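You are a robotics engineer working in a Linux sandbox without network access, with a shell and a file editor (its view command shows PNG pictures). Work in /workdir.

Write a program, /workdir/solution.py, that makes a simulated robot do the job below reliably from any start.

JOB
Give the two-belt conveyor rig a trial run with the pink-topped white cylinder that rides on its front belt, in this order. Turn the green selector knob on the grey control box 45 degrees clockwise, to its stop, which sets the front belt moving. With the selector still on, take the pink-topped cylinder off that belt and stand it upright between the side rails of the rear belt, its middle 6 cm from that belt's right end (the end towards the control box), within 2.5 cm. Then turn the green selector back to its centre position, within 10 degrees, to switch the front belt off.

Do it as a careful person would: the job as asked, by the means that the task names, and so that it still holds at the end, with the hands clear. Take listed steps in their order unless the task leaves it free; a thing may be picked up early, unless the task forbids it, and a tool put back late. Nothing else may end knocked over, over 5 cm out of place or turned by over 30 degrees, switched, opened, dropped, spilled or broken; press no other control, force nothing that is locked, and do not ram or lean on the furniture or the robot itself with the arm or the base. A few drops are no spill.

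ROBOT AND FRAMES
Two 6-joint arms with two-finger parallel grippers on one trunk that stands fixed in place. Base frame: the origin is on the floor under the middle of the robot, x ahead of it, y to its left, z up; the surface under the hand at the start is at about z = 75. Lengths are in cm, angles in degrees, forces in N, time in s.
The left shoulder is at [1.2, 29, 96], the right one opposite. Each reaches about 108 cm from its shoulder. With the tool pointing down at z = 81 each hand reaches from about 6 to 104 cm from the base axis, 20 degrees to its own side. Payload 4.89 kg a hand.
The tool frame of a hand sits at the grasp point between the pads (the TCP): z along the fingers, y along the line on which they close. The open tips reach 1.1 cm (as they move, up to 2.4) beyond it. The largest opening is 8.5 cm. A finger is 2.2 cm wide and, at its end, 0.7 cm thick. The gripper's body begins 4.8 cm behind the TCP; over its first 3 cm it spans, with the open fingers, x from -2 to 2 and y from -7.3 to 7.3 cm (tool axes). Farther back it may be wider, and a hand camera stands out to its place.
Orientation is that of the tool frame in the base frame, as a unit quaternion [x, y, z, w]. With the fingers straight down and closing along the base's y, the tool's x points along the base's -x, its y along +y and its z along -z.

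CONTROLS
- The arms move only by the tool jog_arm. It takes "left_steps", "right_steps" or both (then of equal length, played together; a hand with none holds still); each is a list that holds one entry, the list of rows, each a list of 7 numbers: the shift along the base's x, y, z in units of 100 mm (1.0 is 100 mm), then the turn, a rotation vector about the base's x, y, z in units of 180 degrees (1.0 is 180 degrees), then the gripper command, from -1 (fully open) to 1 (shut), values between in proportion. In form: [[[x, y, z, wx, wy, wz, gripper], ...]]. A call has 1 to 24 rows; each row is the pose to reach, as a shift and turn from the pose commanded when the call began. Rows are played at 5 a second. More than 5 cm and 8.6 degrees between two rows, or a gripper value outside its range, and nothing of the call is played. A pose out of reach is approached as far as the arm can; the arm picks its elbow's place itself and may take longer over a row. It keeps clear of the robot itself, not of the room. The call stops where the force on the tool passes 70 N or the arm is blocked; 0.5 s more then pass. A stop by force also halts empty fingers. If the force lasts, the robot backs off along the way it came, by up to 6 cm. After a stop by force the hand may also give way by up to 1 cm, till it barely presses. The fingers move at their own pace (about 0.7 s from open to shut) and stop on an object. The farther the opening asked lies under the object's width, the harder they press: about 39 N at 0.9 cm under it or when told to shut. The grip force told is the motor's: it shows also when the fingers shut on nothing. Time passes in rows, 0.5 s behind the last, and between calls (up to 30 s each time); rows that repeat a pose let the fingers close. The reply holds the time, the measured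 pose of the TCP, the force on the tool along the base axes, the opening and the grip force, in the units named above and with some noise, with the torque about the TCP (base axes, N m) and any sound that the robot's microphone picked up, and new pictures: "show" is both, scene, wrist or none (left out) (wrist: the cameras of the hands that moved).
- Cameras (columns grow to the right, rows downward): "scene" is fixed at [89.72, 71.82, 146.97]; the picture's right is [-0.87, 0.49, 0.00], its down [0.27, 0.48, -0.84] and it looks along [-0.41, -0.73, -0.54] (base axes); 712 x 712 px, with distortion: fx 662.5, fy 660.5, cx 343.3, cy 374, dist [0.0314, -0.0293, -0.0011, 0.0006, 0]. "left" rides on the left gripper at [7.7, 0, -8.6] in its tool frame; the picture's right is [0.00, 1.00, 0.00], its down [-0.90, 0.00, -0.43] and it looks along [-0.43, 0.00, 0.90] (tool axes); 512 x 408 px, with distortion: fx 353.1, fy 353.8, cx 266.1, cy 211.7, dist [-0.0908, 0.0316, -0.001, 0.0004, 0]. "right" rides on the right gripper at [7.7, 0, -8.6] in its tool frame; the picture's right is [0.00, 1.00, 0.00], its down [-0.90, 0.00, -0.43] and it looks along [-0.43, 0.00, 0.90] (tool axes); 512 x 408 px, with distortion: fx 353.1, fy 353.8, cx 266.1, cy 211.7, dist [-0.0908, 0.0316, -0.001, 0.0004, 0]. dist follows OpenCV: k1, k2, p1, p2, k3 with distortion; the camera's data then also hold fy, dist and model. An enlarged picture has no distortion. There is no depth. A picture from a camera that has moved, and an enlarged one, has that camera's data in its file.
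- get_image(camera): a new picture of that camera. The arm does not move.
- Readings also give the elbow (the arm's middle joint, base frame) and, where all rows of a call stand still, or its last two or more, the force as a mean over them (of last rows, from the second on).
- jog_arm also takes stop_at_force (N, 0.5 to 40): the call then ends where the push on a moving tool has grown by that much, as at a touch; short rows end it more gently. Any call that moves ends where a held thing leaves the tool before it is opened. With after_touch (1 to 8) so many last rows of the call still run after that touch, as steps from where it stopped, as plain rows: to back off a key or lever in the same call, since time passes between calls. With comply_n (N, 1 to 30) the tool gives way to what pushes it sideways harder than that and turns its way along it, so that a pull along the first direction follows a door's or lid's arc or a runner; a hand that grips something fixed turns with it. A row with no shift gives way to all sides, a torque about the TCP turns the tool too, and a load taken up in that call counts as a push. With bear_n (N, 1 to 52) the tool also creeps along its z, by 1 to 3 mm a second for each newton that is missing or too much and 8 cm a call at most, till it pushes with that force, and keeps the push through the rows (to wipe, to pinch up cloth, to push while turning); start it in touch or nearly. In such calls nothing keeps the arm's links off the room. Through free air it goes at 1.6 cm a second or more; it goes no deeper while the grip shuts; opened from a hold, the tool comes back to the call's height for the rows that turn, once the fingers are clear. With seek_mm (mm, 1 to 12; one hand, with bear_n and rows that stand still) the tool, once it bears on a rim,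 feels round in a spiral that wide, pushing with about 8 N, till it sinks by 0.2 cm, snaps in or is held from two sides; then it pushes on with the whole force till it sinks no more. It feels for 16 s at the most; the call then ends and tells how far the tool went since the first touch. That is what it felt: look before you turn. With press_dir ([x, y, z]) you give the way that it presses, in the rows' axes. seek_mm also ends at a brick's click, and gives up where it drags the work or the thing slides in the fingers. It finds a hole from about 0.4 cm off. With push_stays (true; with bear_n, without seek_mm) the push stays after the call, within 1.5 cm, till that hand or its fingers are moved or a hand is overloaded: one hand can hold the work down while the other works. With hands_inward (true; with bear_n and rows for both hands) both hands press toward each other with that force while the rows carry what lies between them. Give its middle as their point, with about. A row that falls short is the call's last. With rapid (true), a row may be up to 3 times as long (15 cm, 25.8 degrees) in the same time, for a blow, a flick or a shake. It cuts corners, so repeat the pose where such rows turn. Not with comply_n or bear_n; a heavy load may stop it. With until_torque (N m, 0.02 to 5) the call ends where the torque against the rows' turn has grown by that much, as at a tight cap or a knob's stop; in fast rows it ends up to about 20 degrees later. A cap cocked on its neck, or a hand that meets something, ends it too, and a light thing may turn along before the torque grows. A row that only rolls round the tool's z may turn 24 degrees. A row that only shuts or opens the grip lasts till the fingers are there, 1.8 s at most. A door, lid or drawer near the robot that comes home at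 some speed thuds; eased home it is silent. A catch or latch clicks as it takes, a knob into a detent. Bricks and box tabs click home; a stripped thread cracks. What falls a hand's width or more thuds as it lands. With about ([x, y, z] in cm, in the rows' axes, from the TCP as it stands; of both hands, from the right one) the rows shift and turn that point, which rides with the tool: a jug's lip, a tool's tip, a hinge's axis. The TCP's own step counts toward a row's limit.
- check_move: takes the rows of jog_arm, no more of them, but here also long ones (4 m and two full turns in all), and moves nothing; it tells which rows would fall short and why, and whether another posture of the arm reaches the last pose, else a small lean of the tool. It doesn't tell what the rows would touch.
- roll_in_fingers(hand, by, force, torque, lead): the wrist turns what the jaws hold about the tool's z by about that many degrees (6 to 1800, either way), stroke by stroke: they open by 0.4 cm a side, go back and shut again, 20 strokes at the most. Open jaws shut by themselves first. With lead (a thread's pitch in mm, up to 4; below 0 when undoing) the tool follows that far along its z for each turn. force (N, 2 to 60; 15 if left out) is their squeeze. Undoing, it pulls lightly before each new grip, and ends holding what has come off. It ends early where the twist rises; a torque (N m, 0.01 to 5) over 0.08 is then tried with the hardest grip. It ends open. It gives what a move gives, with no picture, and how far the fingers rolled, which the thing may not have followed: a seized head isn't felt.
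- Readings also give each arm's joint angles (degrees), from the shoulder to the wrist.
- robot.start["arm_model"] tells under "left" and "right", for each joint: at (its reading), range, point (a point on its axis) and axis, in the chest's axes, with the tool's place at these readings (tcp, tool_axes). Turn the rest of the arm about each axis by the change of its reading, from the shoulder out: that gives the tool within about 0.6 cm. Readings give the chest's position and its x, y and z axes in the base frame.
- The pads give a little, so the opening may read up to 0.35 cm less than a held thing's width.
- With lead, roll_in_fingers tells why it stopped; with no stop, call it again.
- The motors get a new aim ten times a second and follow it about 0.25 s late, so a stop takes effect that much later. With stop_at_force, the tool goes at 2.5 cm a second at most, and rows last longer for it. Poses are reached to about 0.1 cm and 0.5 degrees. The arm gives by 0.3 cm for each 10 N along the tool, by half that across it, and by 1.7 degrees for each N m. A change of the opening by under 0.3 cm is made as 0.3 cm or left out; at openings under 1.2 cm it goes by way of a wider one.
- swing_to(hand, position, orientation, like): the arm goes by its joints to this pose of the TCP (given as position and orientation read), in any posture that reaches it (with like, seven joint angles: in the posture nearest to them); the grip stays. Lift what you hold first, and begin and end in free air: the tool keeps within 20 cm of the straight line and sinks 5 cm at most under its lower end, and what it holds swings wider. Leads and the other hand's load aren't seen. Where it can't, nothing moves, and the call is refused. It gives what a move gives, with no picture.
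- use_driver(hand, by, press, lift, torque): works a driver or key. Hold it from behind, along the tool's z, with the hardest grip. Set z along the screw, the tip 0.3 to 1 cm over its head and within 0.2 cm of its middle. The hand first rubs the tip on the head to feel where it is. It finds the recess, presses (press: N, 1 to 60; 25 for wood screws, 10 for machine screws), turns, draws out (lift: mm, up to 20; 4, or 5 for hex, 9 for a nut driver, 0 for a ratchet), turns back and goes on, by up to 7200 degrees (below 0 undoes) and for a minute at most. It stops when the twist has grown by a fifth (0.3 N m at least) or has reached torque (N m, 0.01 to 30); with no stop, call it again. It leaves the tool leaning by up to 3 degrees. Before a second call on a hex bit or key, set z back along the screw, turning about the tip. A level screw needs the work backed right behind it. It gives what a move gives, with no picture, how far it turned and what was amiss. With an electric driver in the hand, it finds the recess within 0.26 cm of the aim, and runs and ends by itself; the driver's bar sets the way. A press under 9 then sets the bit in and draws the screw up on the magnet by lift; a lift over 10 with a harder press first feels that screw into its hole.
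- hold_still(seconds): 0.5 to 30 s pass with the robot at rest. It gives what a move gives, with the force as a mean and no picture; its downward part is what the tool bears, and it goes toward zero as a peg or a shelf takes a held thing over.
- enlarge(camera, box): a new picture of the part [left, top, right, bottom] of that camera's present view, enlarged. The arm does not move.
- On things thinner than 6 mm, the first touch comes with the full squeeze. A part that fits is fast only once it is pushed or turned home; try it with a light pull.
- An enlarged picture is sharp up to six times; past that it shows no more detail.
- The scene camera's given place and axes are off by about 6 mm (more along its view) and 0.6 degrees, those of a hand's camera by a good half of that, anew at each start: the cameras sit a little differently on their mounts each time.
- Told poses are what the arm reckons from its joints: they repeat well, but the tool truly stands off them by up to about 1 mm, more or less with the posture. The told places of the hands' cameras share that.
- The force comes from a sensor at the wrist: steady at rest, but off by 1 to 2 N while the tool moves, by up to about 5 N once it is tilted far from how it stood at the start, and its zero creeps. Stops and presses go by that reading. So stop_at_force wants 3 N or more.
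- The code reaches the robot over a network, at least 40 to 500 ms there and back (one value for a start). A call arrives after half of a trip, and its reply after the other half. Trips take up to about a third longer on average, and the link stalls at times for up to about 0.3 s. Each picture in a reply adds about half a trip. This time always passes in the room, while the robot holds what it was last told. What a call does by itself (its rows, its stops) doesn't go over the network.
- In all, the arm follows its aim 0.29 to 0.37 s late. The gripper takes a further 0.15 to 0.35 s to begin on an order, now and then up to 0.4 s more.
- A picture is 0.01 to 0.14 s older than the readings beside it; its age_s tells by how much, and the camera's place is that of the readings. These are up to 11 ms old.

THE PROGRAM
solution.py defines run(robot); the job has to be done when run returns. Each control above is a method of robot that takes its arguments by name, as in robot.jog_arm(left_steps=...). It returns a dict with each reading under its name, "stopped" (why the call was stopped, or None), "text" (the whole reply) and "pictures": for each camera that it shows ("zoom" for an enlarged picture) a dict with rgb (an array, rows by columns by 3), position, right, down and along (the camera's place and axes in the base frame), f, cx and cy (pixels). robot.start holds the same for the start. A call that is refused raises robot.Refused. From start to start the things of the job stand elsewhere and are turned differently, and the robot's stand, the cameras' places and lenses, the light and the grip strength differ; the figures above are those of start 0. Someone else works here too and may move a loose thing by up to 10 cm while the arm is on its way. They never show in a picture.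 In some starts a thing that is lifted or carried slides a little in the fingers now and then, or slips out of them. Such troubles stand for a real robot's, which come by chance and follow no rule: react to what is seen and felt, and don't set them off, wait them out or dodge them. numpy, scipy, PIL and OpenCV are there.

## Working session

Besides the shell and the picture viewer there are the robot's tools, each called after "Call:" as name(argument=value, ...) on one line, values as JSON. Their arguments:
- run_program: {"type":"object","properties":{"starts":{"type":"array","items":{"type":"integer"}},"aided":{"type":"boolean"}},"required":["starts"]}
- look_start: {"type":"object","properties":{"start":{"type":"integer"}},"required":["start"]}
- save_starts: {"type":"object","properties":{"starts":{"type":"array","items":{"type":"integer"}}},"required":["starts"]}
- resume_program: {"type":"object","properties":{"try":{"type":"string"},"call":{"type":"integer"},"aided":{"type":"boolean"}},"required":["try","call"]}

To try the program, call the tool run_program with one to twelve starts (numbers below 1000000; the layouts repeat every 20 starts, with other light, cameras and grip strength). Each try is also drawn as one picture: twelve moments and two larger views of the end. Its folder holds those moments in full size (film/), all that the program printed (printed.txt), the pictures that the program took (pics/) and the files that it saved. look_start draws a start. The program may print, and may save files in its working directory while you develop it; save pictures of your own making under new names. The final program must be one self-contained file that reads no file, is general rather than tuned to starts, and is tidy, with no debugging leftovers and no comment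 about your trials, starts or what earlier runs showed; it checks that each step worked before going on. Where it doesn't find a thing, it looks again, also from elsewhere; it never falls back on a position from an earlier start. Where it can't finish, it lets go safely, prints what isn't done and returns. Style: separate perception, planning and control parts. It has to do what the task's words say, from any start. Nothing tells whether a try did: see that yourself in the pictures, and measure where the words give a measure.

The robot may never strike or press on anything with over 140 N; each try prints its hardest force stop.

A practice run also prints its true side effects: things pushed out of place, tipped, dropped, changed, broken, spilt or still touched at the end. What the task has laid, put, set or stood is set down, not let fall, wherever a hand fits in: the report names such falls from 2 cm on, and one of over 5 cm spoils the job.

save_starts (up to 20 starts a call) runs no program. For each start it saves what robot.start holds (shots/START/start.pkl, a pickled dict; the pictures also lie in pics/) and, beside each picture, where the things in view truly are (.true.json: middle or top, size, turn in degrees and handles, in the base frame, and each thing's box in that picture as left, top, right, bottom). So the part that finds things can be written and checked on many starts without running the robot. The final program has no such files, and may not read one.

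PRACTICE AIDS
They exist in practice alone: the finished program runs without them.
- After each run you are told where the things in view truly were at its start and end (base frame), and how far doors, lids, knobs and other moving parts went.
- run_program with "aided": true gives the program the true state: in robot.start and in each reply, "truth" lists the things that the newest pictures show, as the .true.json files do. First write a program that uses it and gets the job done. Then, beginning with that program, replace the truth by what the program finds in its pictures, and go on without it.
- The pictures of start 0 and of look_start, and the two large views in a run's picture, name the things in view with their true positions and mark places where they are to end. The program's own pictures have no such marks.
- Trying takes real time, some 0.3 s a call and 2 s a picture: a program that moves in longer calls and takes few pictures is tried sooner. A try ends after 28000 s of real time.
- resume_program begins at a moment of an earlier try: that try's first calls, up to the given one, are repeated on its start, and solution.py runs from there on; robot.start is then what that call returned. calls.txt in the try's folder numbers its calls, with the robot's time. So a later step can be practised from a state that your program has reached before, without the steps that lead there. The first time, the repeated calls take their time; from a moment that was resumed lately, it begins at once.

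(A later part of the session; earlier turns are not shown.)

View /tmp/s_scene.png

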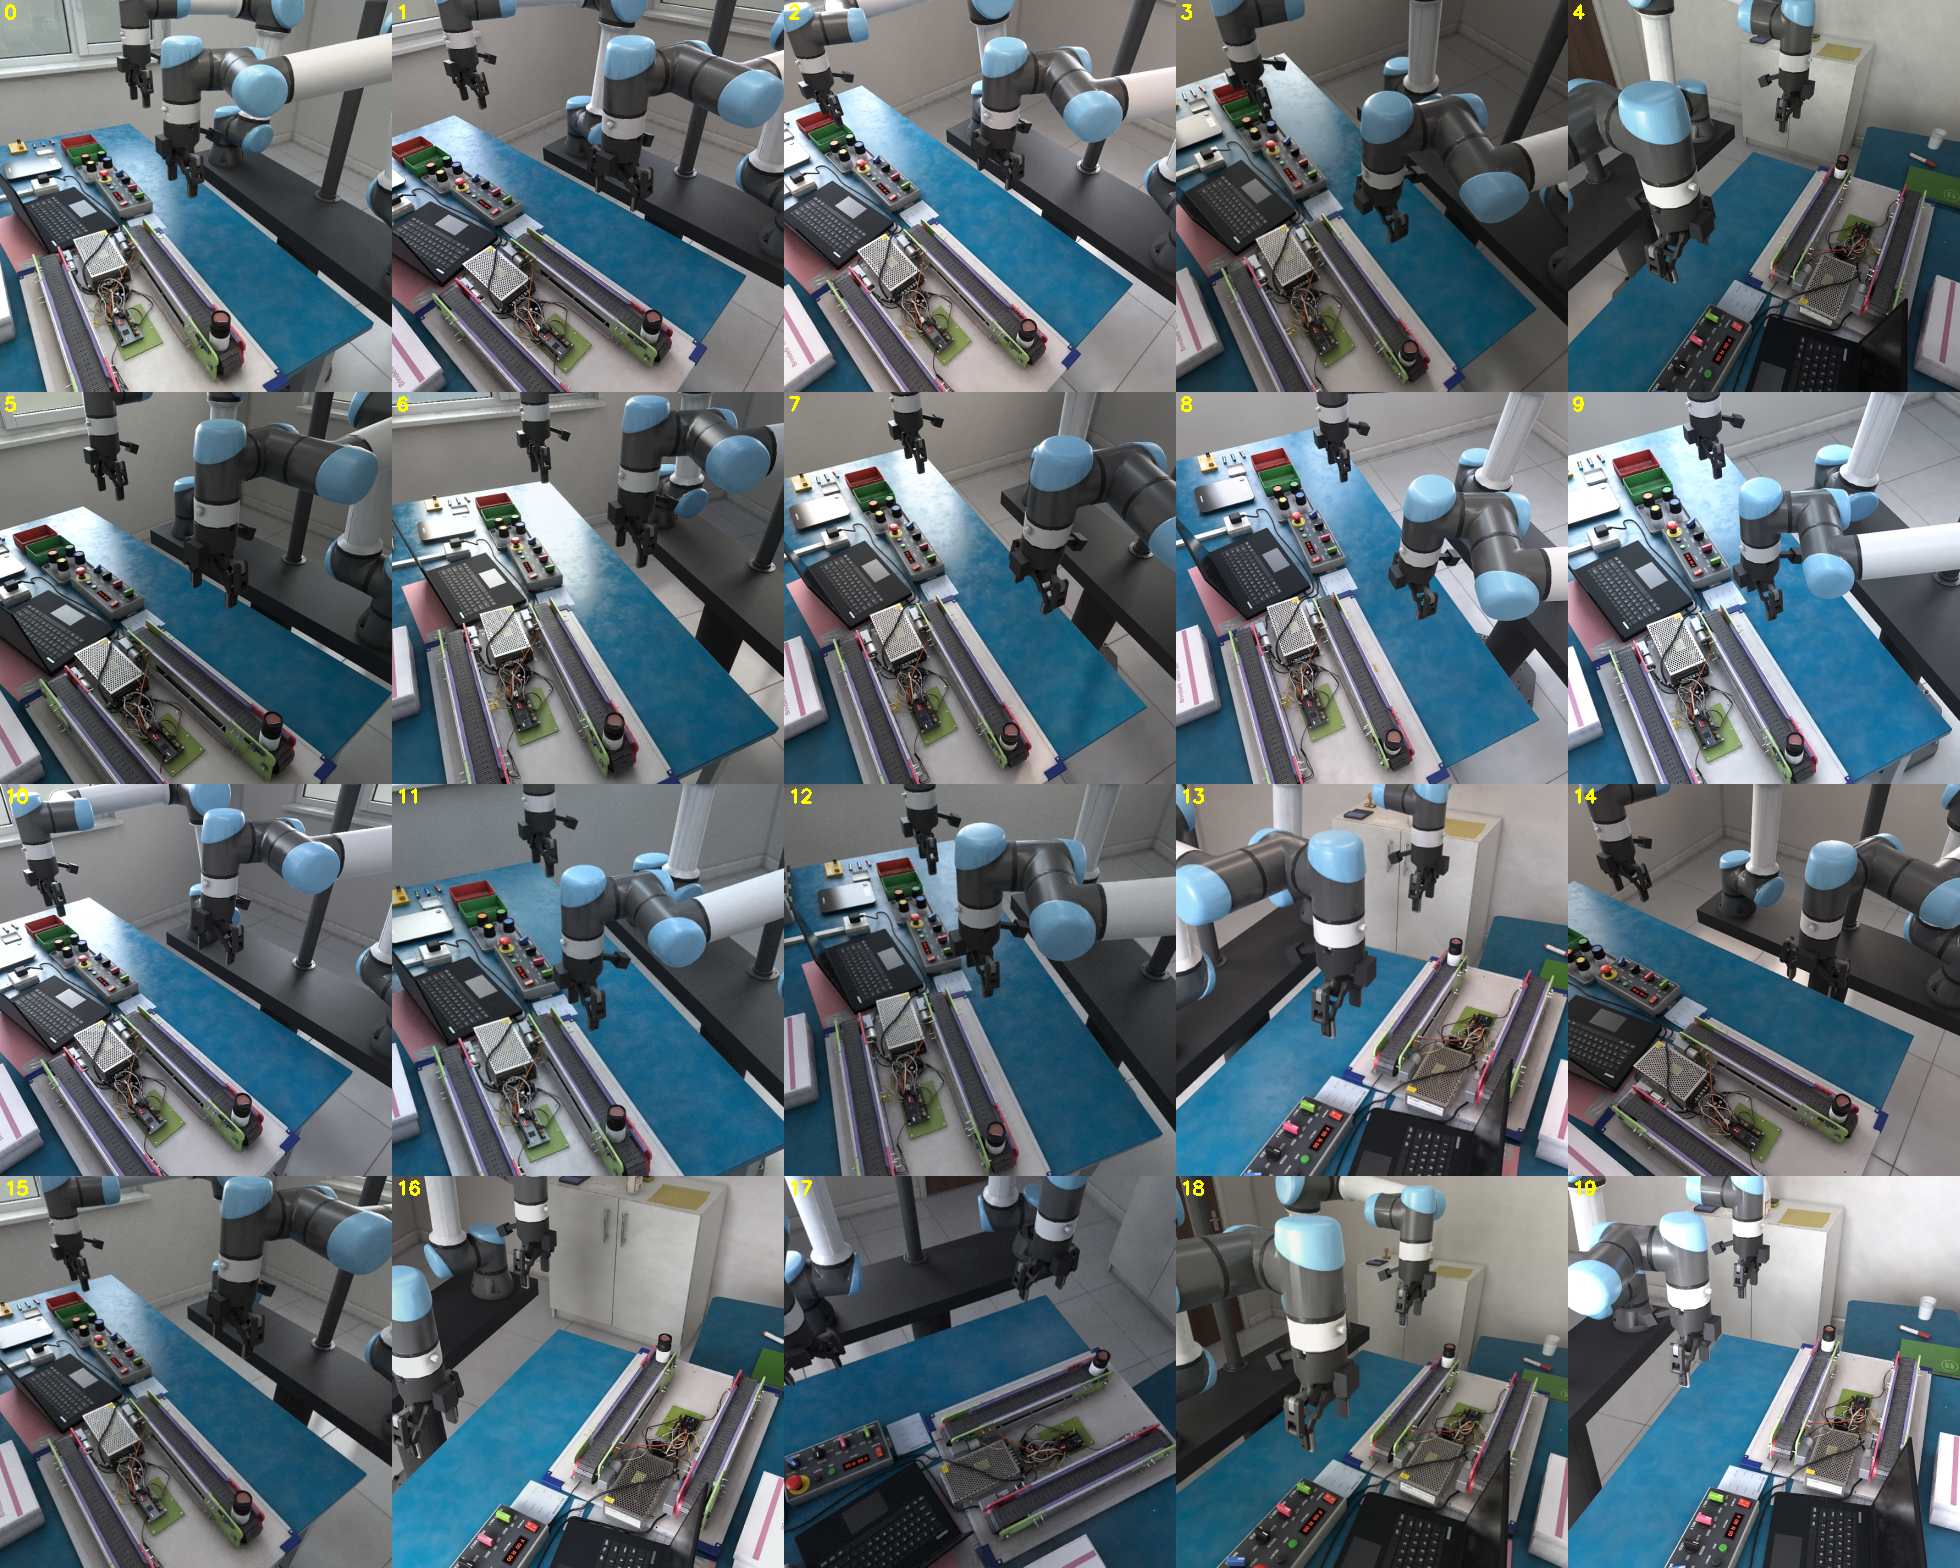

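View /tmp/s_left.png

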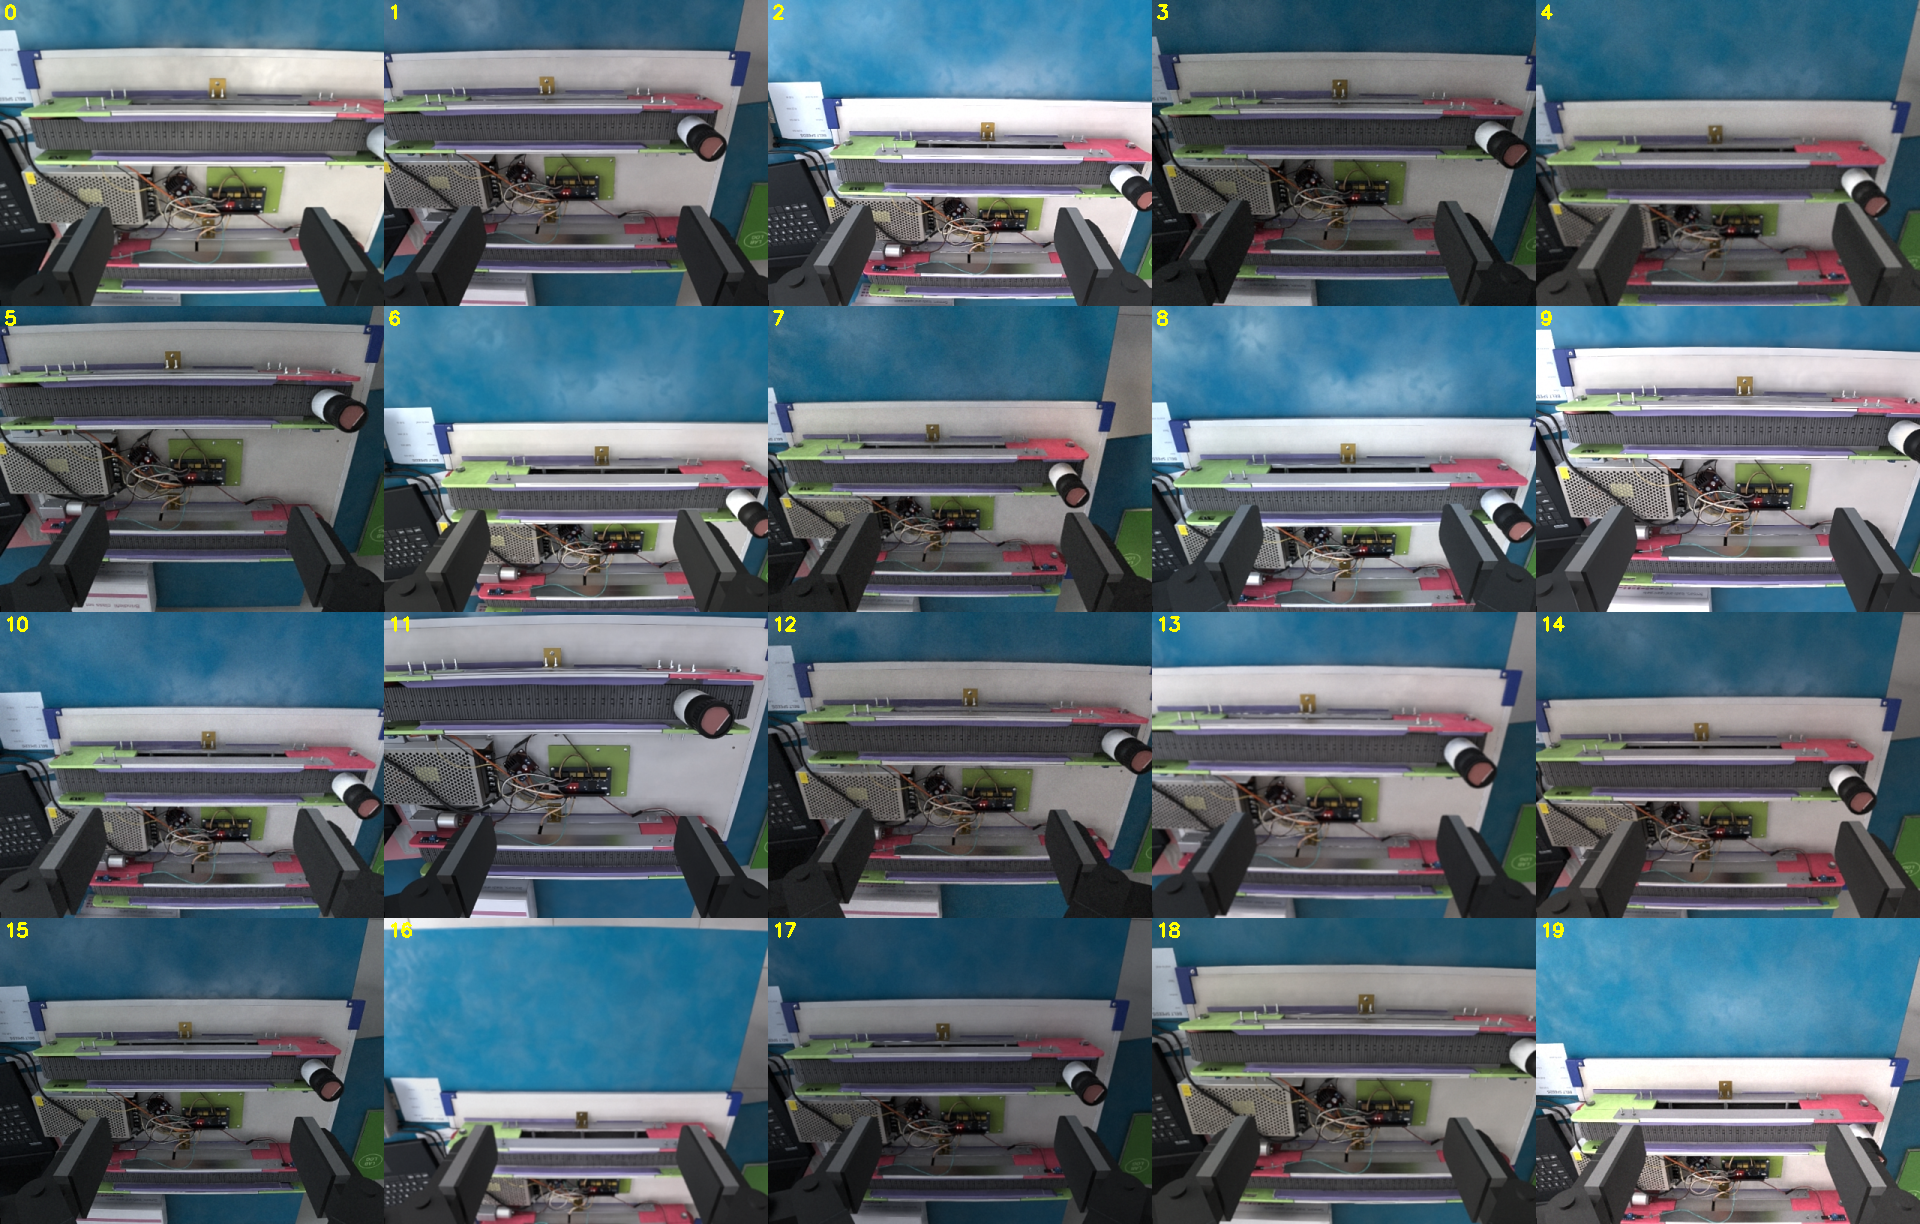

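View /tmp/s_right.png

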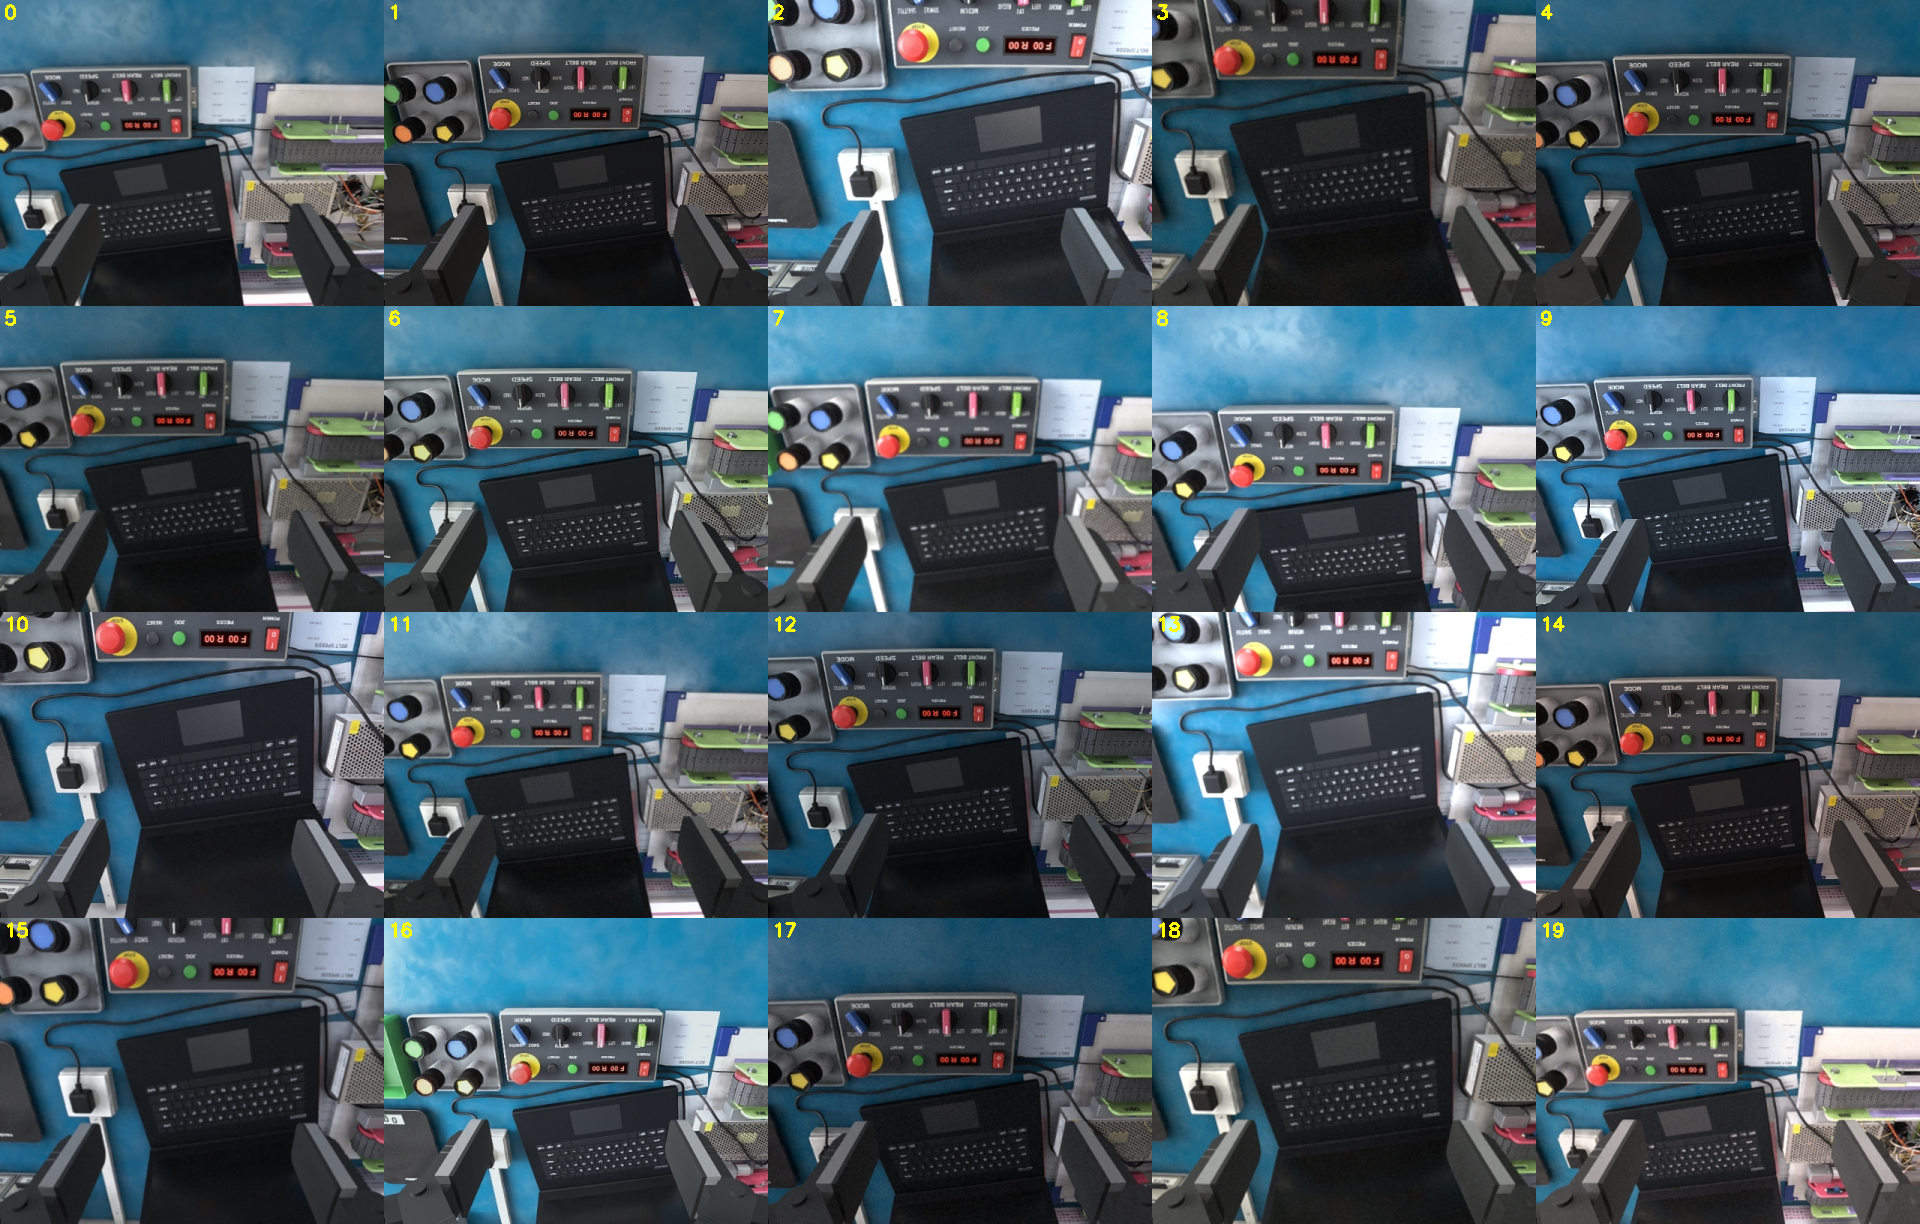

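```bash
cd /workdir; cat > lib_dev.py <<'E'
import numpy as np, cv2, pickle
from scipy.spatial.transform import Rotation as Rot
DOWN=Rot.from_quat([0,1,0,0])
def yawed(a): return Rot.from_euler('z',a,degrees=True)*DOWN
class H:
    def __init__(s,robot):
        s.r=robot; s.last=robot.start
        s.p={h:np.array(robot.start[h+'_position'],float) for h in('left','right')}
        s.R={h:Rot.from_quat(robot.start[h+'_orientation']) for h in('left','right')}
        s.g={'left':-1,'right':-1}
    def rows(s,h,p,R,g,n):
        d=(np.array(p)-s.p[h]); w=(R*s.R[h].inv()).as_rotvec(degrees=True)
        return [list(d*k/n/10)+list(w*k/n/180)+[g] for k in range(1,n+1)]
    def go(s,h,p,R=None,g=None,step=4.,hold=1,**kw):
        R=s.R[h] if R is None else R; g=s.g[h] if g is None else g
        d=np.linalg.norm(np.array(p)-s.p[h]); a=np.degrees((R*s.R[h].inv()).magnitude())
        n=int(max(1,np.ceil(d/step),np.ceil(a/8)))
        rows=s.rows(h,p,R,g,n); rows+= [rows[-1]]*min(hold,24-n)
        r=s.r.jog_arm(**{h+'_steps':[[[float(x) for x in q] for q in rows]]},**kw)
        s.p[h]=np.array(p,float); s.R[h]=R; s.g[h]=g; s.last=r
        if r['stopped']:
            s.p[h]=np.array(r[h+'_position']); s.R[h]=Rot.from_quat(r[h+'_orientation'])
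        return r
def truth(r):
    t=r.get('truth')
    if isinstance(t,dict): t=t.get('things',t)
    return {x['name']:x for x in t} if t else {}
E
cat > explore1.py <<'E'
def run(robot):
    h=H(robot); T=truth(robot.start)
    print(robot.start['truth'] if len(T)<3 else list(T))
    sel=np.array(T['front belt selector']['centre']); cyl=np.array(T['pink-topped cylinder']['centre']); goal=np.array(T['rear belt right end']['top'])
    r=h.go('right',sel+[0,0,14],yawed(0),show='wrist'); print(r['text'])
    r=robot.enlarge(camera='right',box=[180,100,360,280]); print({k:v for k,v in r['pictures']['zoom'].items() if k!='rgb'}); print(r['text'])
    r=h.go('right',sel+[0,10,14],yawed(0),show='wrist')
    r=h.go('right',sel+[0,0,7],yawed(0),show='wrist')
    r=h.go('left',cyl+[0,0,18],yawed(0),show='both')
    for a in (90,-90,0,180):
      for nm,p in (('goal',goal+[0,0,5]),('goalup',goal+[0,0,12]),('cyl',cyl+[0,0,2]),('cyl2',cyl+[0,-30,2])):
        rows=h.rows('left',p,yawed(a),-1,1)
        r=robot.check_move(left_steps=[[[float(x) for x in q] for q in rows]]); print(a,nm,r['text'], [k for k in r if k!='text'] if a==90 and nm=='goal' else '')
    r=h.go('left',cyl+[0,-10,12],yawed(-90),show='both'); print(r['text'])
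    r=h.go('left',goal+[-10,4,22],yawed(0),show='both'); print(r['text'])
    r=h.go('left',goal+[-2,2,14],yawed(0),show='both'); print(r['text'])
    print(truth(r).keys())
E
cat lib_dev.py explore1.py > solution.py
```

```text
(no output)
```

Call:
run_program(starts=[0,16], aided=true)

```text
start 0: the program ran to its end; ended at 27 s after 24 calls; force stops 0; side effects: none; picture: runs/002_start0/film.png
truly, at the start (base frame, cm): front belt selector middle [49.6, -32.2, 80.2], turned to 0.0 degrees (shut -45.0, open 45.0); pink-topped cylinder middle [60.0, 33.9, 86.4], turned -90.0 degrees; rear belt right end top [85.1, -6.8, 82.9], turned -90.0 degrees; pink-spot cap middle [60.0, 33.9, 89.6], turned -90.0 degrees; front drive wheel middle [59.1, -11.6, 80.1], turned to 0.0 degrees (shut 0.0, open 360.0); power switch middle [55.9, -31.0, 79.6], turned to 11.0 degrees (shut -11.0, open 11.0); rear belt selector middle [49.6, -38.8, 80.2], turned to 0.0 degrees (shut -45.0, open 45.0); front idler wheel middle [59.1, 35.9, 80.1], turned to 0.0 degrees (shut 0.0, open 360.0); sensor lead middle [58.4, -12.8, 75.9]; control lead middle [67.9, -13.7, 78.8]; speed dial middle [49.6, -45.4, 80.2], turned to 90.0 degrees (shut 0.0, open 180.0); jog button middle [55.9, -43.5, 79.4], slid to -0.0 (shut 0.0, open 0.3); speed table note middle [51.9, -22.1, 75.1], its own corners [[46.7, -17.1, 75.0], [46.6, -27.1, 75.0], [57.1, -27.1, 75.0], [57.2, -17.1, 75.0]], 100% lying open; reset button middle [55.9, -47.0, 79.4], slid to -0.0 (shut 0.0, open 0.3); emergency stop button middle [55.8, -52.1, 81.9], slid to 0.0 (shut 0.0, open 0.6); pin note middle [61.2, -21.1, 75.0], its own corners [[58.7, -17.0, 75.0], [60.6, -25.8, 75.0], [63.6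, -25.1, 75.0], [61.7, -16.3, 75.0]], 100% lying open
truly, at the end (base frame, cm): front belt selector middle [49.6, -32.2, 80.2], turned to 0.0 degrees (shut -45.0, open 45.0); pink-topped cylinder middle [60.0, 33.9, 86.4], turned -90.0 degrees; rear belt right end top [85.1, -6.8, 82.9], turned -90.0 degrees; rear belt selector middle [49.6, -38.8, 80.2], turned to 0.0 degrees (shut -45.0, open 45.0); power switch middle [55.9, -31.0, 79.6], turned to 11.0 degrees (shut -11.0, open 11.0); speed dial middle [49.6, -45.4, 80.2], turned to 90.0 degrees (shut 0.0, open 180.0); jog button middle [55.9, -43.5, 79.4], slid to -0.0 (shut 0.0, open 0.3); speed table note middle [51.9, -22.1, 75.1], its own corners [[46.7, -17.1, 75.0], [46.6, -27.1, 75.0], [57.1, -27.1, 75.0], [57.2, -17.1, 75.0]], 100% lying open; reset button middle [55.9, -47.0, 79.4], slid to -0.0 (shut 0.0, open 0.3); rear drive wheel middle [84.3, -10.4, 80.1], turned to 0.0 degrees (shut 0.0, open 360.0); pin note middle [61.2, -21.1, 75.0], its own corners [[58.7, -17.0, 75.0], [60.6, -25.8, 75.0], [63.6, -25.1, 75.0], [61.7, -16.3, 75.0]], 100% lying open; mode dial middle [49.6, -51.9, 80.2], turned to 0.0 degrees (shut 0.0, open 60.0); emergency stop button middle [55.8, -52.1, 81.9], slid to 0.0 (shut 0.0, open 0.6); mains cord middle [67.5, -37.8, 75.7]; front drive wheel middle [59.1, -11.6, 80.1], turned to 0.0 degrees (shut 0.0, open 360.0); sensor lead middle [58.4, -12.8, 75.9]
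truly, parts that move: front belt selector turns from -45 (shut) to 45 (open) degrees: 0 at the start, 0 to 0 on the way, 0 at the end; front drive wheel turns from 0 (shut) to 360 (open) degrees: 0 at the start, 0 to 0 on the way, 0 at the end; power switch turns from -11 (shut) to 11 (open) degrees: 11 at the start, 11 to 11 on the way, 11 at the end; rear belt selector turns from -45 (shut) to 45 (open) degrees: 0 at the start, 0 to 0 on the way, 0 at the end; front idler wheel turns from 0 (shut) to 360 (open) degrees: 0 at the start, 0 to 0 on the way, 0 at the end; speed dial turns from 0 (shut) to 180 (open) degrees: 90 at the start, 90 to 90 on the way, 90 at the end; jog button slides from 0 (shut) to 3 (open) mm: -0 at the start, -0 to -0 on the way, -0 at the end; reset button slides from 0 (shut) to 3 (open) mm: -0 at the start, -0 to -0 on the way, -0 at the end
.1, -84.9]
left_elbow: [15.0, 40.5, 137.5]
right_position: [49.62, -32.2, 87.21]
right_orientation: [0.0, 1.0, 0.0, 0.0]
right_ft_force: [-0.3, 0.4, -0.1]
right_ft_torque: [-0.06, -0.03, 0.01]
right_grip_width: 8.52
right_grasp_force: 0.1
right_joint angles: [-4.8, 5.6, 0.0, 127.8, 133.3, 90.0, -4.8]
right_elbow: [10.19, -41.6, 138.28]
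left joints allow a turn about the tool's z of: [90.0, -260.0]
chest position: [-0.01, -0.0, 95.98]
chest axes: [[1.0, 0.0, 0.0], [0.0, 1.0, 0.0], [0.0, 0.0, 1.0]]
time: 24.3
left_position: [75.01, -2.82, 104.87]
left_orientation: [-0.001, 1.0, -0.001, -0.001]
left_ft_force: [0.1, 0.4, 0.0]
left_ft_torque: [-0.06, 0.02, -0.01]
left_grip_width: 8.52
left_grasp_force: 0.0
left_joint angles: [23.6, 49.7, 0.0, 32.1, 81.8, 89.9, 23.7]
left_elbow: [35.38, 28.4, 123.49]
right_position: [49.62, -32.2, 87.22]
right_orientation: [0.0, 1.0, 0.0, 0.0]
right_ft_force: [-0.2, 0.3, -0.1]
right_ft_torque: [-0.05, -0.02, 0.0]
right_grip_width: 8.52
right_grasp_force: 0.0
right_joint angles: [-4.8, 5.6, 0.0, 127.8, 133.3, 90.0, -4.8]
right_elbow: [10.19, -41.6, 138.28]
left joints allow a turn about the tool's z of: [190.0, -150.0]
chest position: [-0.01, -0.0, 95.98]
chest axes: [[1.0, -0.0001, 0.0001], [0.0001, 1.0, -0.0001], [-0.0001, 0.0001, 1.0]]
time: 26.4
left_position: [81.12, -4.28, 98.71]
left_orientation: [0.0, 1.0, -0.002, 0.001]
left_ft_force: [0.3, 0.3, 0.4]
left_ft_torque: [-0.04, 0.03, 0.0]
left_grip_width: 8.52
left_grasp_force: 0.1
left_joint angles: [22.9, 70.2, 0.0, 1.3, 71.6, 89.8, 22.9]
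left_elbow: [42.59, 25.81, 110.4]
left hand out of reach, approached as far as the arm can: row 3 (row 3: joint 3 at its end (1 is at the shoulder); short by 2.7 cm and 0.0 degrees)
right_position: [49.6, -32.18, 87.22]
right_orientation: [0.0, 1.0, 0.0, 0.0]
right_ft_force: [-0.4, 0.4, -0.1]
right_ft_torque: [-0.06, -0.06, 0.0]
right_grip_width: 8.52
right_grasp_force: 0.0
right_joint angles: [-4.8, 5.5, 0.0, 127.8, 133.3, 90.0, -4.7]
right_elbow: [10.19, -41.6, 138.28]
left joints allow a turn about the tool's z of: [190.0, -150.0]
chest position: [-0.02, -0.0, 95.98]
chest axes: [[1.0, 0.0, 0.0002], [0.0, 1.0, 0.0], [-0.0002, 0.0, 1.0]]
dict_keys(['front belt selector', 'pink-topped cylinder', 'rear belt right end', 'rear belt selector', 'power switch', 'speed dial', 'jog button', 'speed table note', 'reset button', 'rear drive wheel', 'pin note', 'mode dial', 'emergency stop button', 'mains cord', 'front drive wheel', 'sensor lead'])

start 16: the program ran to its end; ended at 21 s after 24 calls; force stops 0; side effects: none; picture: runs/002_start16/film.png
truly, at the start (base frame, cm): front belt selector middle [64.6, -37.2, 80.2], turned to 0.0 degrees (shut -45.0, open 45.0); pink-topped cylinder middle [75.0, 28.9, 86.4], turned -90.0 degrees; rear belt right end top [100.0, -11.8, 82.9], turned -90.0 degrees; rear belt selector middle [64.6, -43.8, 80.2], turned to 0.0 degrees (shut -45.0, open 45.0); speed dial middle [64.6, -50.4, 80.2], turned to 90.0 degrees (shut 0.0, open 180.0); emergency stop button middle [70.8, -57.1, 81.9], slid to 0.0 (shut 0.0, open 0.6); mode dial middle [64.6, -56.9, 80.2], turned to 0.0 degrees (shut 0.0, open 60.0); jog button middle [70.9, -48.5, 79.4], slid to -0.0 (shut 0.0, open 0.3); reset button middle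 [70.9, -52.0, 79.4], slid to -0.0 (shut 0.0, open 0.3); power switch middle [70.9, -36.0, 79.6], turned to 11.0 degrees (shut -11.0, open 11.0); blue-spot cap middle [66.1, -66.7, 82.1], turned -90.0 degrees; yellow-spot cap middle [72.9, -66.7, 82.1], turned 10.0 degrees; blue-topped cylinder middle [66.1, -66.7, 78.9], turned -90.0 degrees; green-spot cap middle [66.1, -73.9, 82.1], turned -40.0 degrees; yellow-topped cylinder middle [72.9, -66.7, 78.9], turned 10.0 degrees; pink-spot cap middle [75.0, 28.9, 89.6], turned -90.0 degrees
truly, at the end (base frame, cm): front belt selector middle [64.6, -37.2, 80.2], turned to 0.0 degrees (shut -45.0, open 45.0); pink-topped cylinder middle [75.0, 28.9, 86.4], turned -90.0 degrees; rear belt right end top [100.0, -11.8, 82.9], turned -90.0 degrees; rear belt selector middle [64.6, -43.8, 80.2], turned to 0.0 degrees (shut -45.0, open 45.0); power switch middle [70.9, -36.0, 79.6], turned to 11.0 degrees (shut -11.0, open 11.0); speed dial middle [64.6, -50.4, 80.2], turned to 90.0 degrees (shut 0.0, open 180.0); jog button middle [70.9, -48.5, 79.4], slid to -0.0 (shut 0.0, open 0.3); speed table note middle [66.9, -27.1, 75.1], its own corners [[61.6, -22.1, 75.0], [61.6, -32.1, 75.0], [72.1, -32.1, 75.0], [72.1, -22.1, 75.0]], 100% lying open; reset button middle [70.9, -52.0, 79.4], slid to -0.0 (shut 0.0, open 0.3); pin note middle [76.1, -26.1, 75.0], its own corners [[73.7, -22.0, 75.0], [75.6, -30.8, 75.0], [78.6, -30.1, 75.0], [76.7, -21.3, 75.0]], 100% lying open; mode dial middle [64.6, -56.9, 80.2], turned to 0.0 degrees (shut 0.0, open 60.0); mains cord middle [82.5, -42.8, 75.7]; front drive wheel middle [74.0, -16.6, 80.1], turned to 0.0 degrees (shut 0.0, open 360.0); sensor lead middle [73.4, -17.8, 75.9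]; control lead middle [82.9, -18.8, 78.8]; black laptop middle [90.3, -42.8, 76.0], turned -80.0 degrees
truly, parts that move: front belt selector turns from -45 (shut) to 45 (open) degrees: 0 at the start, 0 to 0 on the way, 0 at the end; rear belt selector turns from -45 (shut) to 45 (open) degrees: 0 at the start, 0 to 0 on the way, 0 at the end; speed dial turns from 0 (shut) to 180 (open) degrees: 90 at the start, 90 to 90 on the way, 90 at the end; emergency stop button slides from 0 (shut) to 6 (open) mm: 0 at the start, 0 to 0 on the way, 0 at the end; mode dial turns from 0 (shut) to 60 (open) degrees: 0 at the start, 0 to 0 on the way, 0 at the end; jog button slides from 0 (shut) to 3 (open) mm: -0 at the start, -0 to -0 on the way, -0 at the end; reset button slides from 0 (shut) to 3 (open) mm: -0 at the start, -0 to -0 on the way, -0 at the end; power switch turns from -11 (shut) to 11 (open) degrees: 11 at the start, 11 to 11 on the way, 11 at the end
0.0, 0.0]
right_ft_force: [-0.1, 0.0, 0.2]
right_ft_torque: [0.0, 0.01, 0.0]
right_grip_width: 8.53
right_grasp_force: 0.1
right_joint angles: [-8.5, 22.4, 0.0, 105.2, 127.5, 90.0, -8.4]
right_elbow: [22.1, -43.68, 135.31]
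left joints allow a turn about the tool's z of: [90.0, -250.0]
chest position: [0.0, 0.01, 95.99]
chest axes: [[1.0, 0.0, 0.0], [0.0, 1.0, 0.0], [0.0, 0.0, 1.0]]
time: 19.1
left_position: [83.74, 3.12, 102.23]
left_orientation: [0.314, 0.949, 0.001, 0.001]
left_ft_force: [0.0, 0.5, 0.3]
left_ft_torque: [-0.08, 0.0, 0.01]
left_grip_width: 8.53
left_grasp_force: 0.1
left_joint angles: [17.7, 67.4, 0.0, 1.7, 69.2, 90.1, -18.9]
left_elbow: [43.09, 29.39, 112.39]
left hand out of reach, approached as far as the arm can: row 8 (row 8: joint 3 at its end (1 is at the shoulder); short by 2.4 cm and 7.0 degrees)
right_position: [64.6, -37.15, 87.23]
right_orientation: [0.001, 1.0, 0.0, 0.0]
right_ft_force: [-0.2, 0.1, 0.2]
right_ft_torque: [-0.01, -0.03, -0.01]
right_grip_width: 8.53
right_grasp_force: 0.1
right_joint angles: [-8.5, 22.4, 0.0, 105.2, 127.5, 90.0, -8.4]
right_elbow: [22.1, -43.68, 135.31]
left joints allow a turn about the tool's z of: [150.0, -190.0]
chest position: [0.0, 0.01, 95.99]
chest axes: [[1.0, 0.0, 0.0], [0.0, 1.0, 0.0], [0.0, 0.0, 1.0]]
time: 20.4
left_position: [84.27, 3.04, 101.48]
left_orientation: [0.314, 0.949, -0.002, 0.005]
left_ft_force: [0.2, 0.1, 0.1]
left_ft_torque: [-0.04, 0.02, 0.01]
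left_grip_width: 8.53
left_grasp_force: 0.1
left_joint angles: [17.6, 68.2, 0.0, 1.2, 69.9, 89.7, -19.0]
left_elbow: [43.4, 29.41, 111.79]
left hand out of reach, approached as far as the arm can: row 1 (row 1: joint 3 at its end (1 is at the shoulder); short by 3.0 cm and 0.0 degrees)
right_position: [64.61, -37.15, 87.22]
right_orientation: [0.0, 1.0, 0.0, 0.0]
right_ft_force: [0.1, -0.1, 0.0]
right_ft_torque: [0.0, 0.0, -0.01]
right_grip_width: 8.53
right_grasp_force: 0.0
right_joint angles: [-8.5, 22.4, 0.0, 105.2, 127.6, 90.0, -8.4]
right_elbow: [22.1, -43.68, 135.31]
left joints allow a turn about the tool's z of: [150.0, -190.0]
chest position: [0.01, 0.01, 95.99]
chest axes: [[1.0, 0.0, -0.0001], [0.0, 1.0, 0.0], [0.0001, 0.0, 1.0]]
dict_keys(['front belt selector', 'pink-topped cylinder', 'rear belt right end', 'rear belt selector', 'power switch', 'speed dial', 'jog button', 'speed table note', 'reset button', 'pin note', 'mode dial', 'mains cord', 'front drive wheel', 'sensor lead', 'control lead', 'black laptop'])
```

```bash
cd /workdir; ls runs/002_start0 runs/002_start0/pics; cat runs/002_start0/calls.txt; head -120 runs/002_start0/printed.txt | cut -c1-600; grep -E "^-?[0-9]+ (goal|cyl)" -A1 runs/002_start16/printed.txt | cut -c1-500
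```

```text
runs/002_start0:
calls.txt
film
film.png
pics
printed.txt
solution.py

runs/002_start0/pics:
000_left.json
000_left.png
000_right.json
000_right.png
000_scene.json
000_scene.png
001_right.json
001_right.png
002_zoom.json
002_zoom.png
003_right.json
003_right.png
004_right.json
004_right.png
006_left.json
006_left.png
006_scene.json
006_scene.png
024_left.json
024_left.png
024_scene.json
024_scene.png
025_left.json
025_left.png
025_scene.json
025_scene.png
026_left.json
026_left.png
026_scene.json
026_scene.png
1 2.3 s jog_arm
2 2.9 s enlarge
3 4.8 s jog_arm
4 7.0 s jog_arm
5 9.7 s jog_arm
6 10.5 s check_move
7 10.9 s check_move
8 11.5 s check_move
9 11.9 s check_move
10 12.2 s check_move
11 12.7 s check_move
12 13.2 s check_move
13 13.6 s check_move
14 14.0 s check_move
15 14.3 s check_move
16 14.7 s check_move
17 15.2 s check_move
18 15.6 s check_move
19 15.9 s check_move
20 16.3 s check_move
21 16.8 s check_move
22 20.4 s jog_arm
23 24.3 s jog_arm
24 26.4 s jog_arm
['front belt selector', 'pink-topped cylinder', 'rear belt right end', 'pink-spot cap', 'front drive wheel', 'power switch', 'rear belt selector', 'front idler wheel', 'sensor lead', 'control lead', 'speed dial', 'jog button', 'speed table note', 'reset button', 'emergency stop button', 'pin note']
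time: 2.3
left_position: [55.2, 9.65, 107.1]
left_orientation: [0.002, 1.0, 0.0, -0.001]
left_ft_force: [0.1, -0.2, 0.1]
left_ft_torque: [0.03, 0.01, -0.01]
left_grip_width: 8.52
left_grasp_force: 0.0
left_joint angles: [20.2, 11.8, 0.0, 87.4, 99.1, 90.0, 20.0]
left_elbow: [13.89, 38.3, 137.59]
right_position: [49.58, -32.17, 94.16]
right_orientation: [0.0, 1.0, 0.0, 0.0]
right_ft_force: [0.0, 0.3, 0.6]
right_ft_torque: [-0.04, 0.0, 0.01]
right_grip_width: 8.52
right_grasp_force: 0.1
right_joint angles: [-4.7, -1.4, 0.0, 122.3, 120.9, 90.0, -4.7]
right_elbow: [5.11, -41.19, 138.51]
right joints allow a turn about the tool's z of: [180.0, -170.0]
chest position: [-0.01, -0.0, 95.98]
chest axes: [[1.0, 0.0, 0.0001], [0.0, 1.0, 0.0], [-0.0001, 0.0, 1.0]]
{'position': array([ 41.98, -32.12, 102.83]), 'right': array([ 1.2e-03,  1.0e+00, -2.0e-04]), 'down': array([ 9.025e-01, -9.000e-04,  4.306e-01]), 'along': array([ 4.306e-01, -7.000e-04, -9.025e-01]), 'f': 795.4, 'cx': 247.0, 'cy': 254.5, 'age_s': 0.132}
2.25 times; it has an f, cx and cy of its own
90 goal left hand would fall short: row 1 (row 1: joint 3 at its end (1 is at the shoulder); short by 2.2 cm and 4.0 degrees; no clear posture reaches the last pose from here; it does with the tool turned by [0.0, -30.0, 0.0] degrees about the base axes) ['stopped', 'left hand would fall short', 'truth', 'pictures']
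90 goalup left hand would fall short: row 1 (row 1: joint 3 at its end (1 is at the shoulder); short by 4.2 cm and 8.0 degrees; no clear posture reaches the last pose from here; it does with the tool turned by [0.0, -30.0, 0.0] degrees about the base axes) 
90 cyl every row is in reach 
90 cyl2 every row is in reach 
-90 goal left hand would fall short: row 1 (row 1: joint 3 at its end (1 is at the shoulder); short by 2.2 cm and 4.0 degrees; no clear posture reaches the last pose from here; it does with the tool turned by [0.0, -30.0, 0.0] degrees about the base axes) 
-90 goalup left hand would fall short: row 1 (row 1: joint 3 at its end (1 is at the shoulder); short by 4.2 cm and 8.0 degrees; no clear posture reaches the last pose from here; it does with the tool turned by [0.0, -30.0, 0.0] degrees about the base axes) 
-90 cyl every row is in reach 
-90 cyl2 every row is in reach 
0 goal left hand would fall short: row 1 (row 1: joint 3 at its end (1 is at the shoulder); short by 2.2 cm and 0.0 degrees; no clear posture reaches the last pose from here; it does with the tool turned by [0.0, -30.0, 0.0] degrees about the base axes) 
0 goalup left hand would fall short: row 1 (row 1: joint 3 at its end (1 is at the shoulder); short by 4.2 cm and 0.0 degrees; no clear posture reaches the last pose from here; it does with the tool turned by [0.0, -30.0, 0.0] degrees about the base axes) 
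0 cyl every row is in reach 
0 cyl2 every row is in reach 
180 goal left hand would fall short: row 1 (row 1: joint 6 at its end (1 is at the shoulder); short by 7.1 cm and 25.0 degrees; no clear posture reaches the last pose from here; it does with the tool turned by [0.0, -30.0, 0.0] degrees about the base axes) 
180 goalup left hand would fall short: row 1 (row 1: joint 6 at its end (1 is at the shoulder); short by 6.8 cm and 25.0 degrees; no clear posture reaches the last pose from here; it does with the tool turned by [0.0, -30.0, 0.0] degrees about the base axes) 
180 cyl every row is in reach 
180 cyl2 left hand would fall short: row 1 (row 1: joint 6 at its end (1 is at the shoulder); short by 4.7 cm and 25.0 degrees; another posture of the arm reaches the last pose) 
time: 20.4
left_position: [59.95, 23.89, 98.4]
left_orientation: [0.706, 0.708, 0.001, 0.0]
left_ft_force: [-0.1, 0.2, -0.3]
left_ft_torque: [0.0, 0.0, -0.01]
left_grip_width: 8.52
left_grasp_force: 0.1
left_joint angles: [5.0, 12.3, 0.0, 100.1, 112.5, 90.1, -84.9]
left_elbow: [15.0, 40.5, 137.5]
right_position: [49.62, -32.2, 87.21]
right_orientation: [0.0, 1.0, 0.0, 0.0]
right_ft_force: [-0.3, 0.4, -0.1]
right_ft_torque: [-0.06, -0.03, 0.01]
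right_grip_width: 8.52
right_grasp_force: 0.1
right_joint angles: [-4.8, 5.6, 0.0, 127.8, 133.3, 90.0, -4.8]
right_elbow: [10.19, -41.6, 138.28]
left joints allow a turn about the tool's z of: [90.0, -260.0]
chest position: [-0.01, -0.0, 95.98]
chest axes: [[1.0, 0.0, 0.0], [0.0, 1.0, 0.0], [0.0, 0.0, 1.0]]
time: 24.3
left_position: [75.01, -2.82, 104.87]
left_orientation: [-0.001, 1.0, -0.001, -0.001]
left_ft_force: [0.1, 0.4, 0.0]
left_ft_torque: [-0.06, 0.02, -0.01]
left_grip_width: 8.52
left_grasp_force: 0.0
left_joint angles: [23.6, 49.7, 0.0, 32.1, 81.8, 89.9, 23.7]
left_elbow: [35.38, 28.4, 123.49]
right_position: [49.62, -32.2, 87.22]
right_orientation: [0.0, 1.0, 0.0, 0.0]
right_ft_force: [-0.2, 0.3, -0.1]
right_ft_torque: [-0.05, -0.02, 0.0]
right_grip_width: 8.52
right_grasp_force: 0.0
right_joint angles: [-4.8, 5.6, 0.0, 127.8, 133.3, 90.0, -4.8]
right_elbow: [10.19, -41.6, 138.28]
left joints allow a turn about the tool's z of: [190.0, -150.0]
chest position: [-0.01, -0.0, 95.98]
chest axes: [[1.0, -0.0001, 0.0001], [0.0001, 1.0, -0.0001], [-0.0001, 0.0001, 1.0]]
time: 26.4
left_position: [81.12, -4.28, 98.71]
left_orientation: [0.0, 1.0, -0.002, 0.001]
left_ft_force: [0.3, 0.3, 0.4]
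left_ft_torque: [-0.04, 0.03, 0.0]
left_grip_width: 8.52
left_grasp_force: 0.1
left_joint angles: [22.9, 70.2, 0.0, 1.3, 71.6, 89.8, 22.9]
left_elbow: [42.59, 25.81, 110.4]
left hand out of reach, approached as far as the arm can: row 3 (row 3: joint 3 at its end (1 is at the shoulder); short by 2.7 cm and 0.0 degrees)
right_position: [49.6, -32.18, 87.22]
right_orientation: [0.0, 1.0, 0.0, 0.0]
right_ft_force: [-0.4, 0.4, -0.1]
right_ft_torque: [-0.06, -0.06, 0.0]
right_grip_width: 8.52
right_grasp_force: 0.0
right_joint angles: [-4.8, 5.5, 0.0, 127.8, 133.3, 90.0, -4.7]
right_elbow: [10.19, -41.6, 138.28]
left joints allow a turn about the tool's z of: [190.0, -150.0]
chest position: [-0.02, -0.0, 95.98]
chest axes: [[1.0, 0.0, 0.0002], [0.0, 1.0, 0.0], [-0.0002, 0.0, 1.0]]
dict_keys(['front belt selector', 'pink-topped cylinder', 'rear belt right end', 'rear belt selector', 'power switch', 'speed dial', 'jog button', 'speed table note', 'reset button', 'rear drive wheel', 'pin note', 'mode dial', 'emergency stop button', 'mains cord', 'front drive wheel', 'sensor lead'])
90 goal left hand would fall short: row 1 (row 1: joint 3 at its end (1 is at the shoulder); short by 23.6 cm and 42.0 degrees; no clear posture reaches the last pose from here) ['stopped', 'left hand would fall short', 'truth', 'pictures']
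90 goalup left hand would fall short: row 1 (row 1: joint 3 at its end (1 is at the shoulder); short by 24.5 cm and 45.0 degrees; no clear posture reaches the last pose from here) 
90 cyl every row is in reach 
90 cyl2 every row is in reach 
-90 goal left hand would fall short: row 1 (row 1: joint 3 at its end (1 is at the shoulder); short by 23.6 cm and 42.0 degrees; no clear posture reaches the last pose from here) 
-90 goalup left hand would fall short: row 1 (row 1: joint 3 at its end (1 is at the shoulder); short by 24.5 cm and 45.0 degrees; no clear posture reaches the last pose from here) 
-90 cyl every row is in reach 
-90 cyl2 every row is in reach 
0 goal left hand would fall short: row 1 (row 1: joint 3 at its end (1 is at the shoulder); short by 23.6 cm and 0.0 degrees; no clear posture reaches the last pose from here) 
0 goalup left hand would fall short: row 1 (row 1: joint 3 at its end (1 is at the shoulder); short by 24.5 cm and 0.0 degrees; no clear posture reaches the last pose from here) 
0 cyl every row is in reach 
0 cyl2 every row is in reach 
180 goal left hand would fall short: row 1 (row 1: joint 3 at its end (1 is at the shoulder); short by 23.4 cm and 83.0 degrees; no clear posture reaches the last pose from here) 
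180 goalup left hand would fall short: row 1 (row 1: joint 3 at its end (1 is at the shoulder); short by 24.5 cm and 90.0 degrees; no clear posture reaches the last pose from here) 
180 cyl left hand would fall short: row 1 (row 1: joint 6 at its end (1 is at the shoulder); short by 0.3 cm and 4.0 degrees; another posture of the arm reaches the last pose) 
180 cyl2 left hand would fall short: row 1 (row 1: joint 6 at its end (1 is at the shoulder); short by 4.6 cm and 24.0 degrees; another posture of the arm reaches the last pose) 
time: 16.2
```

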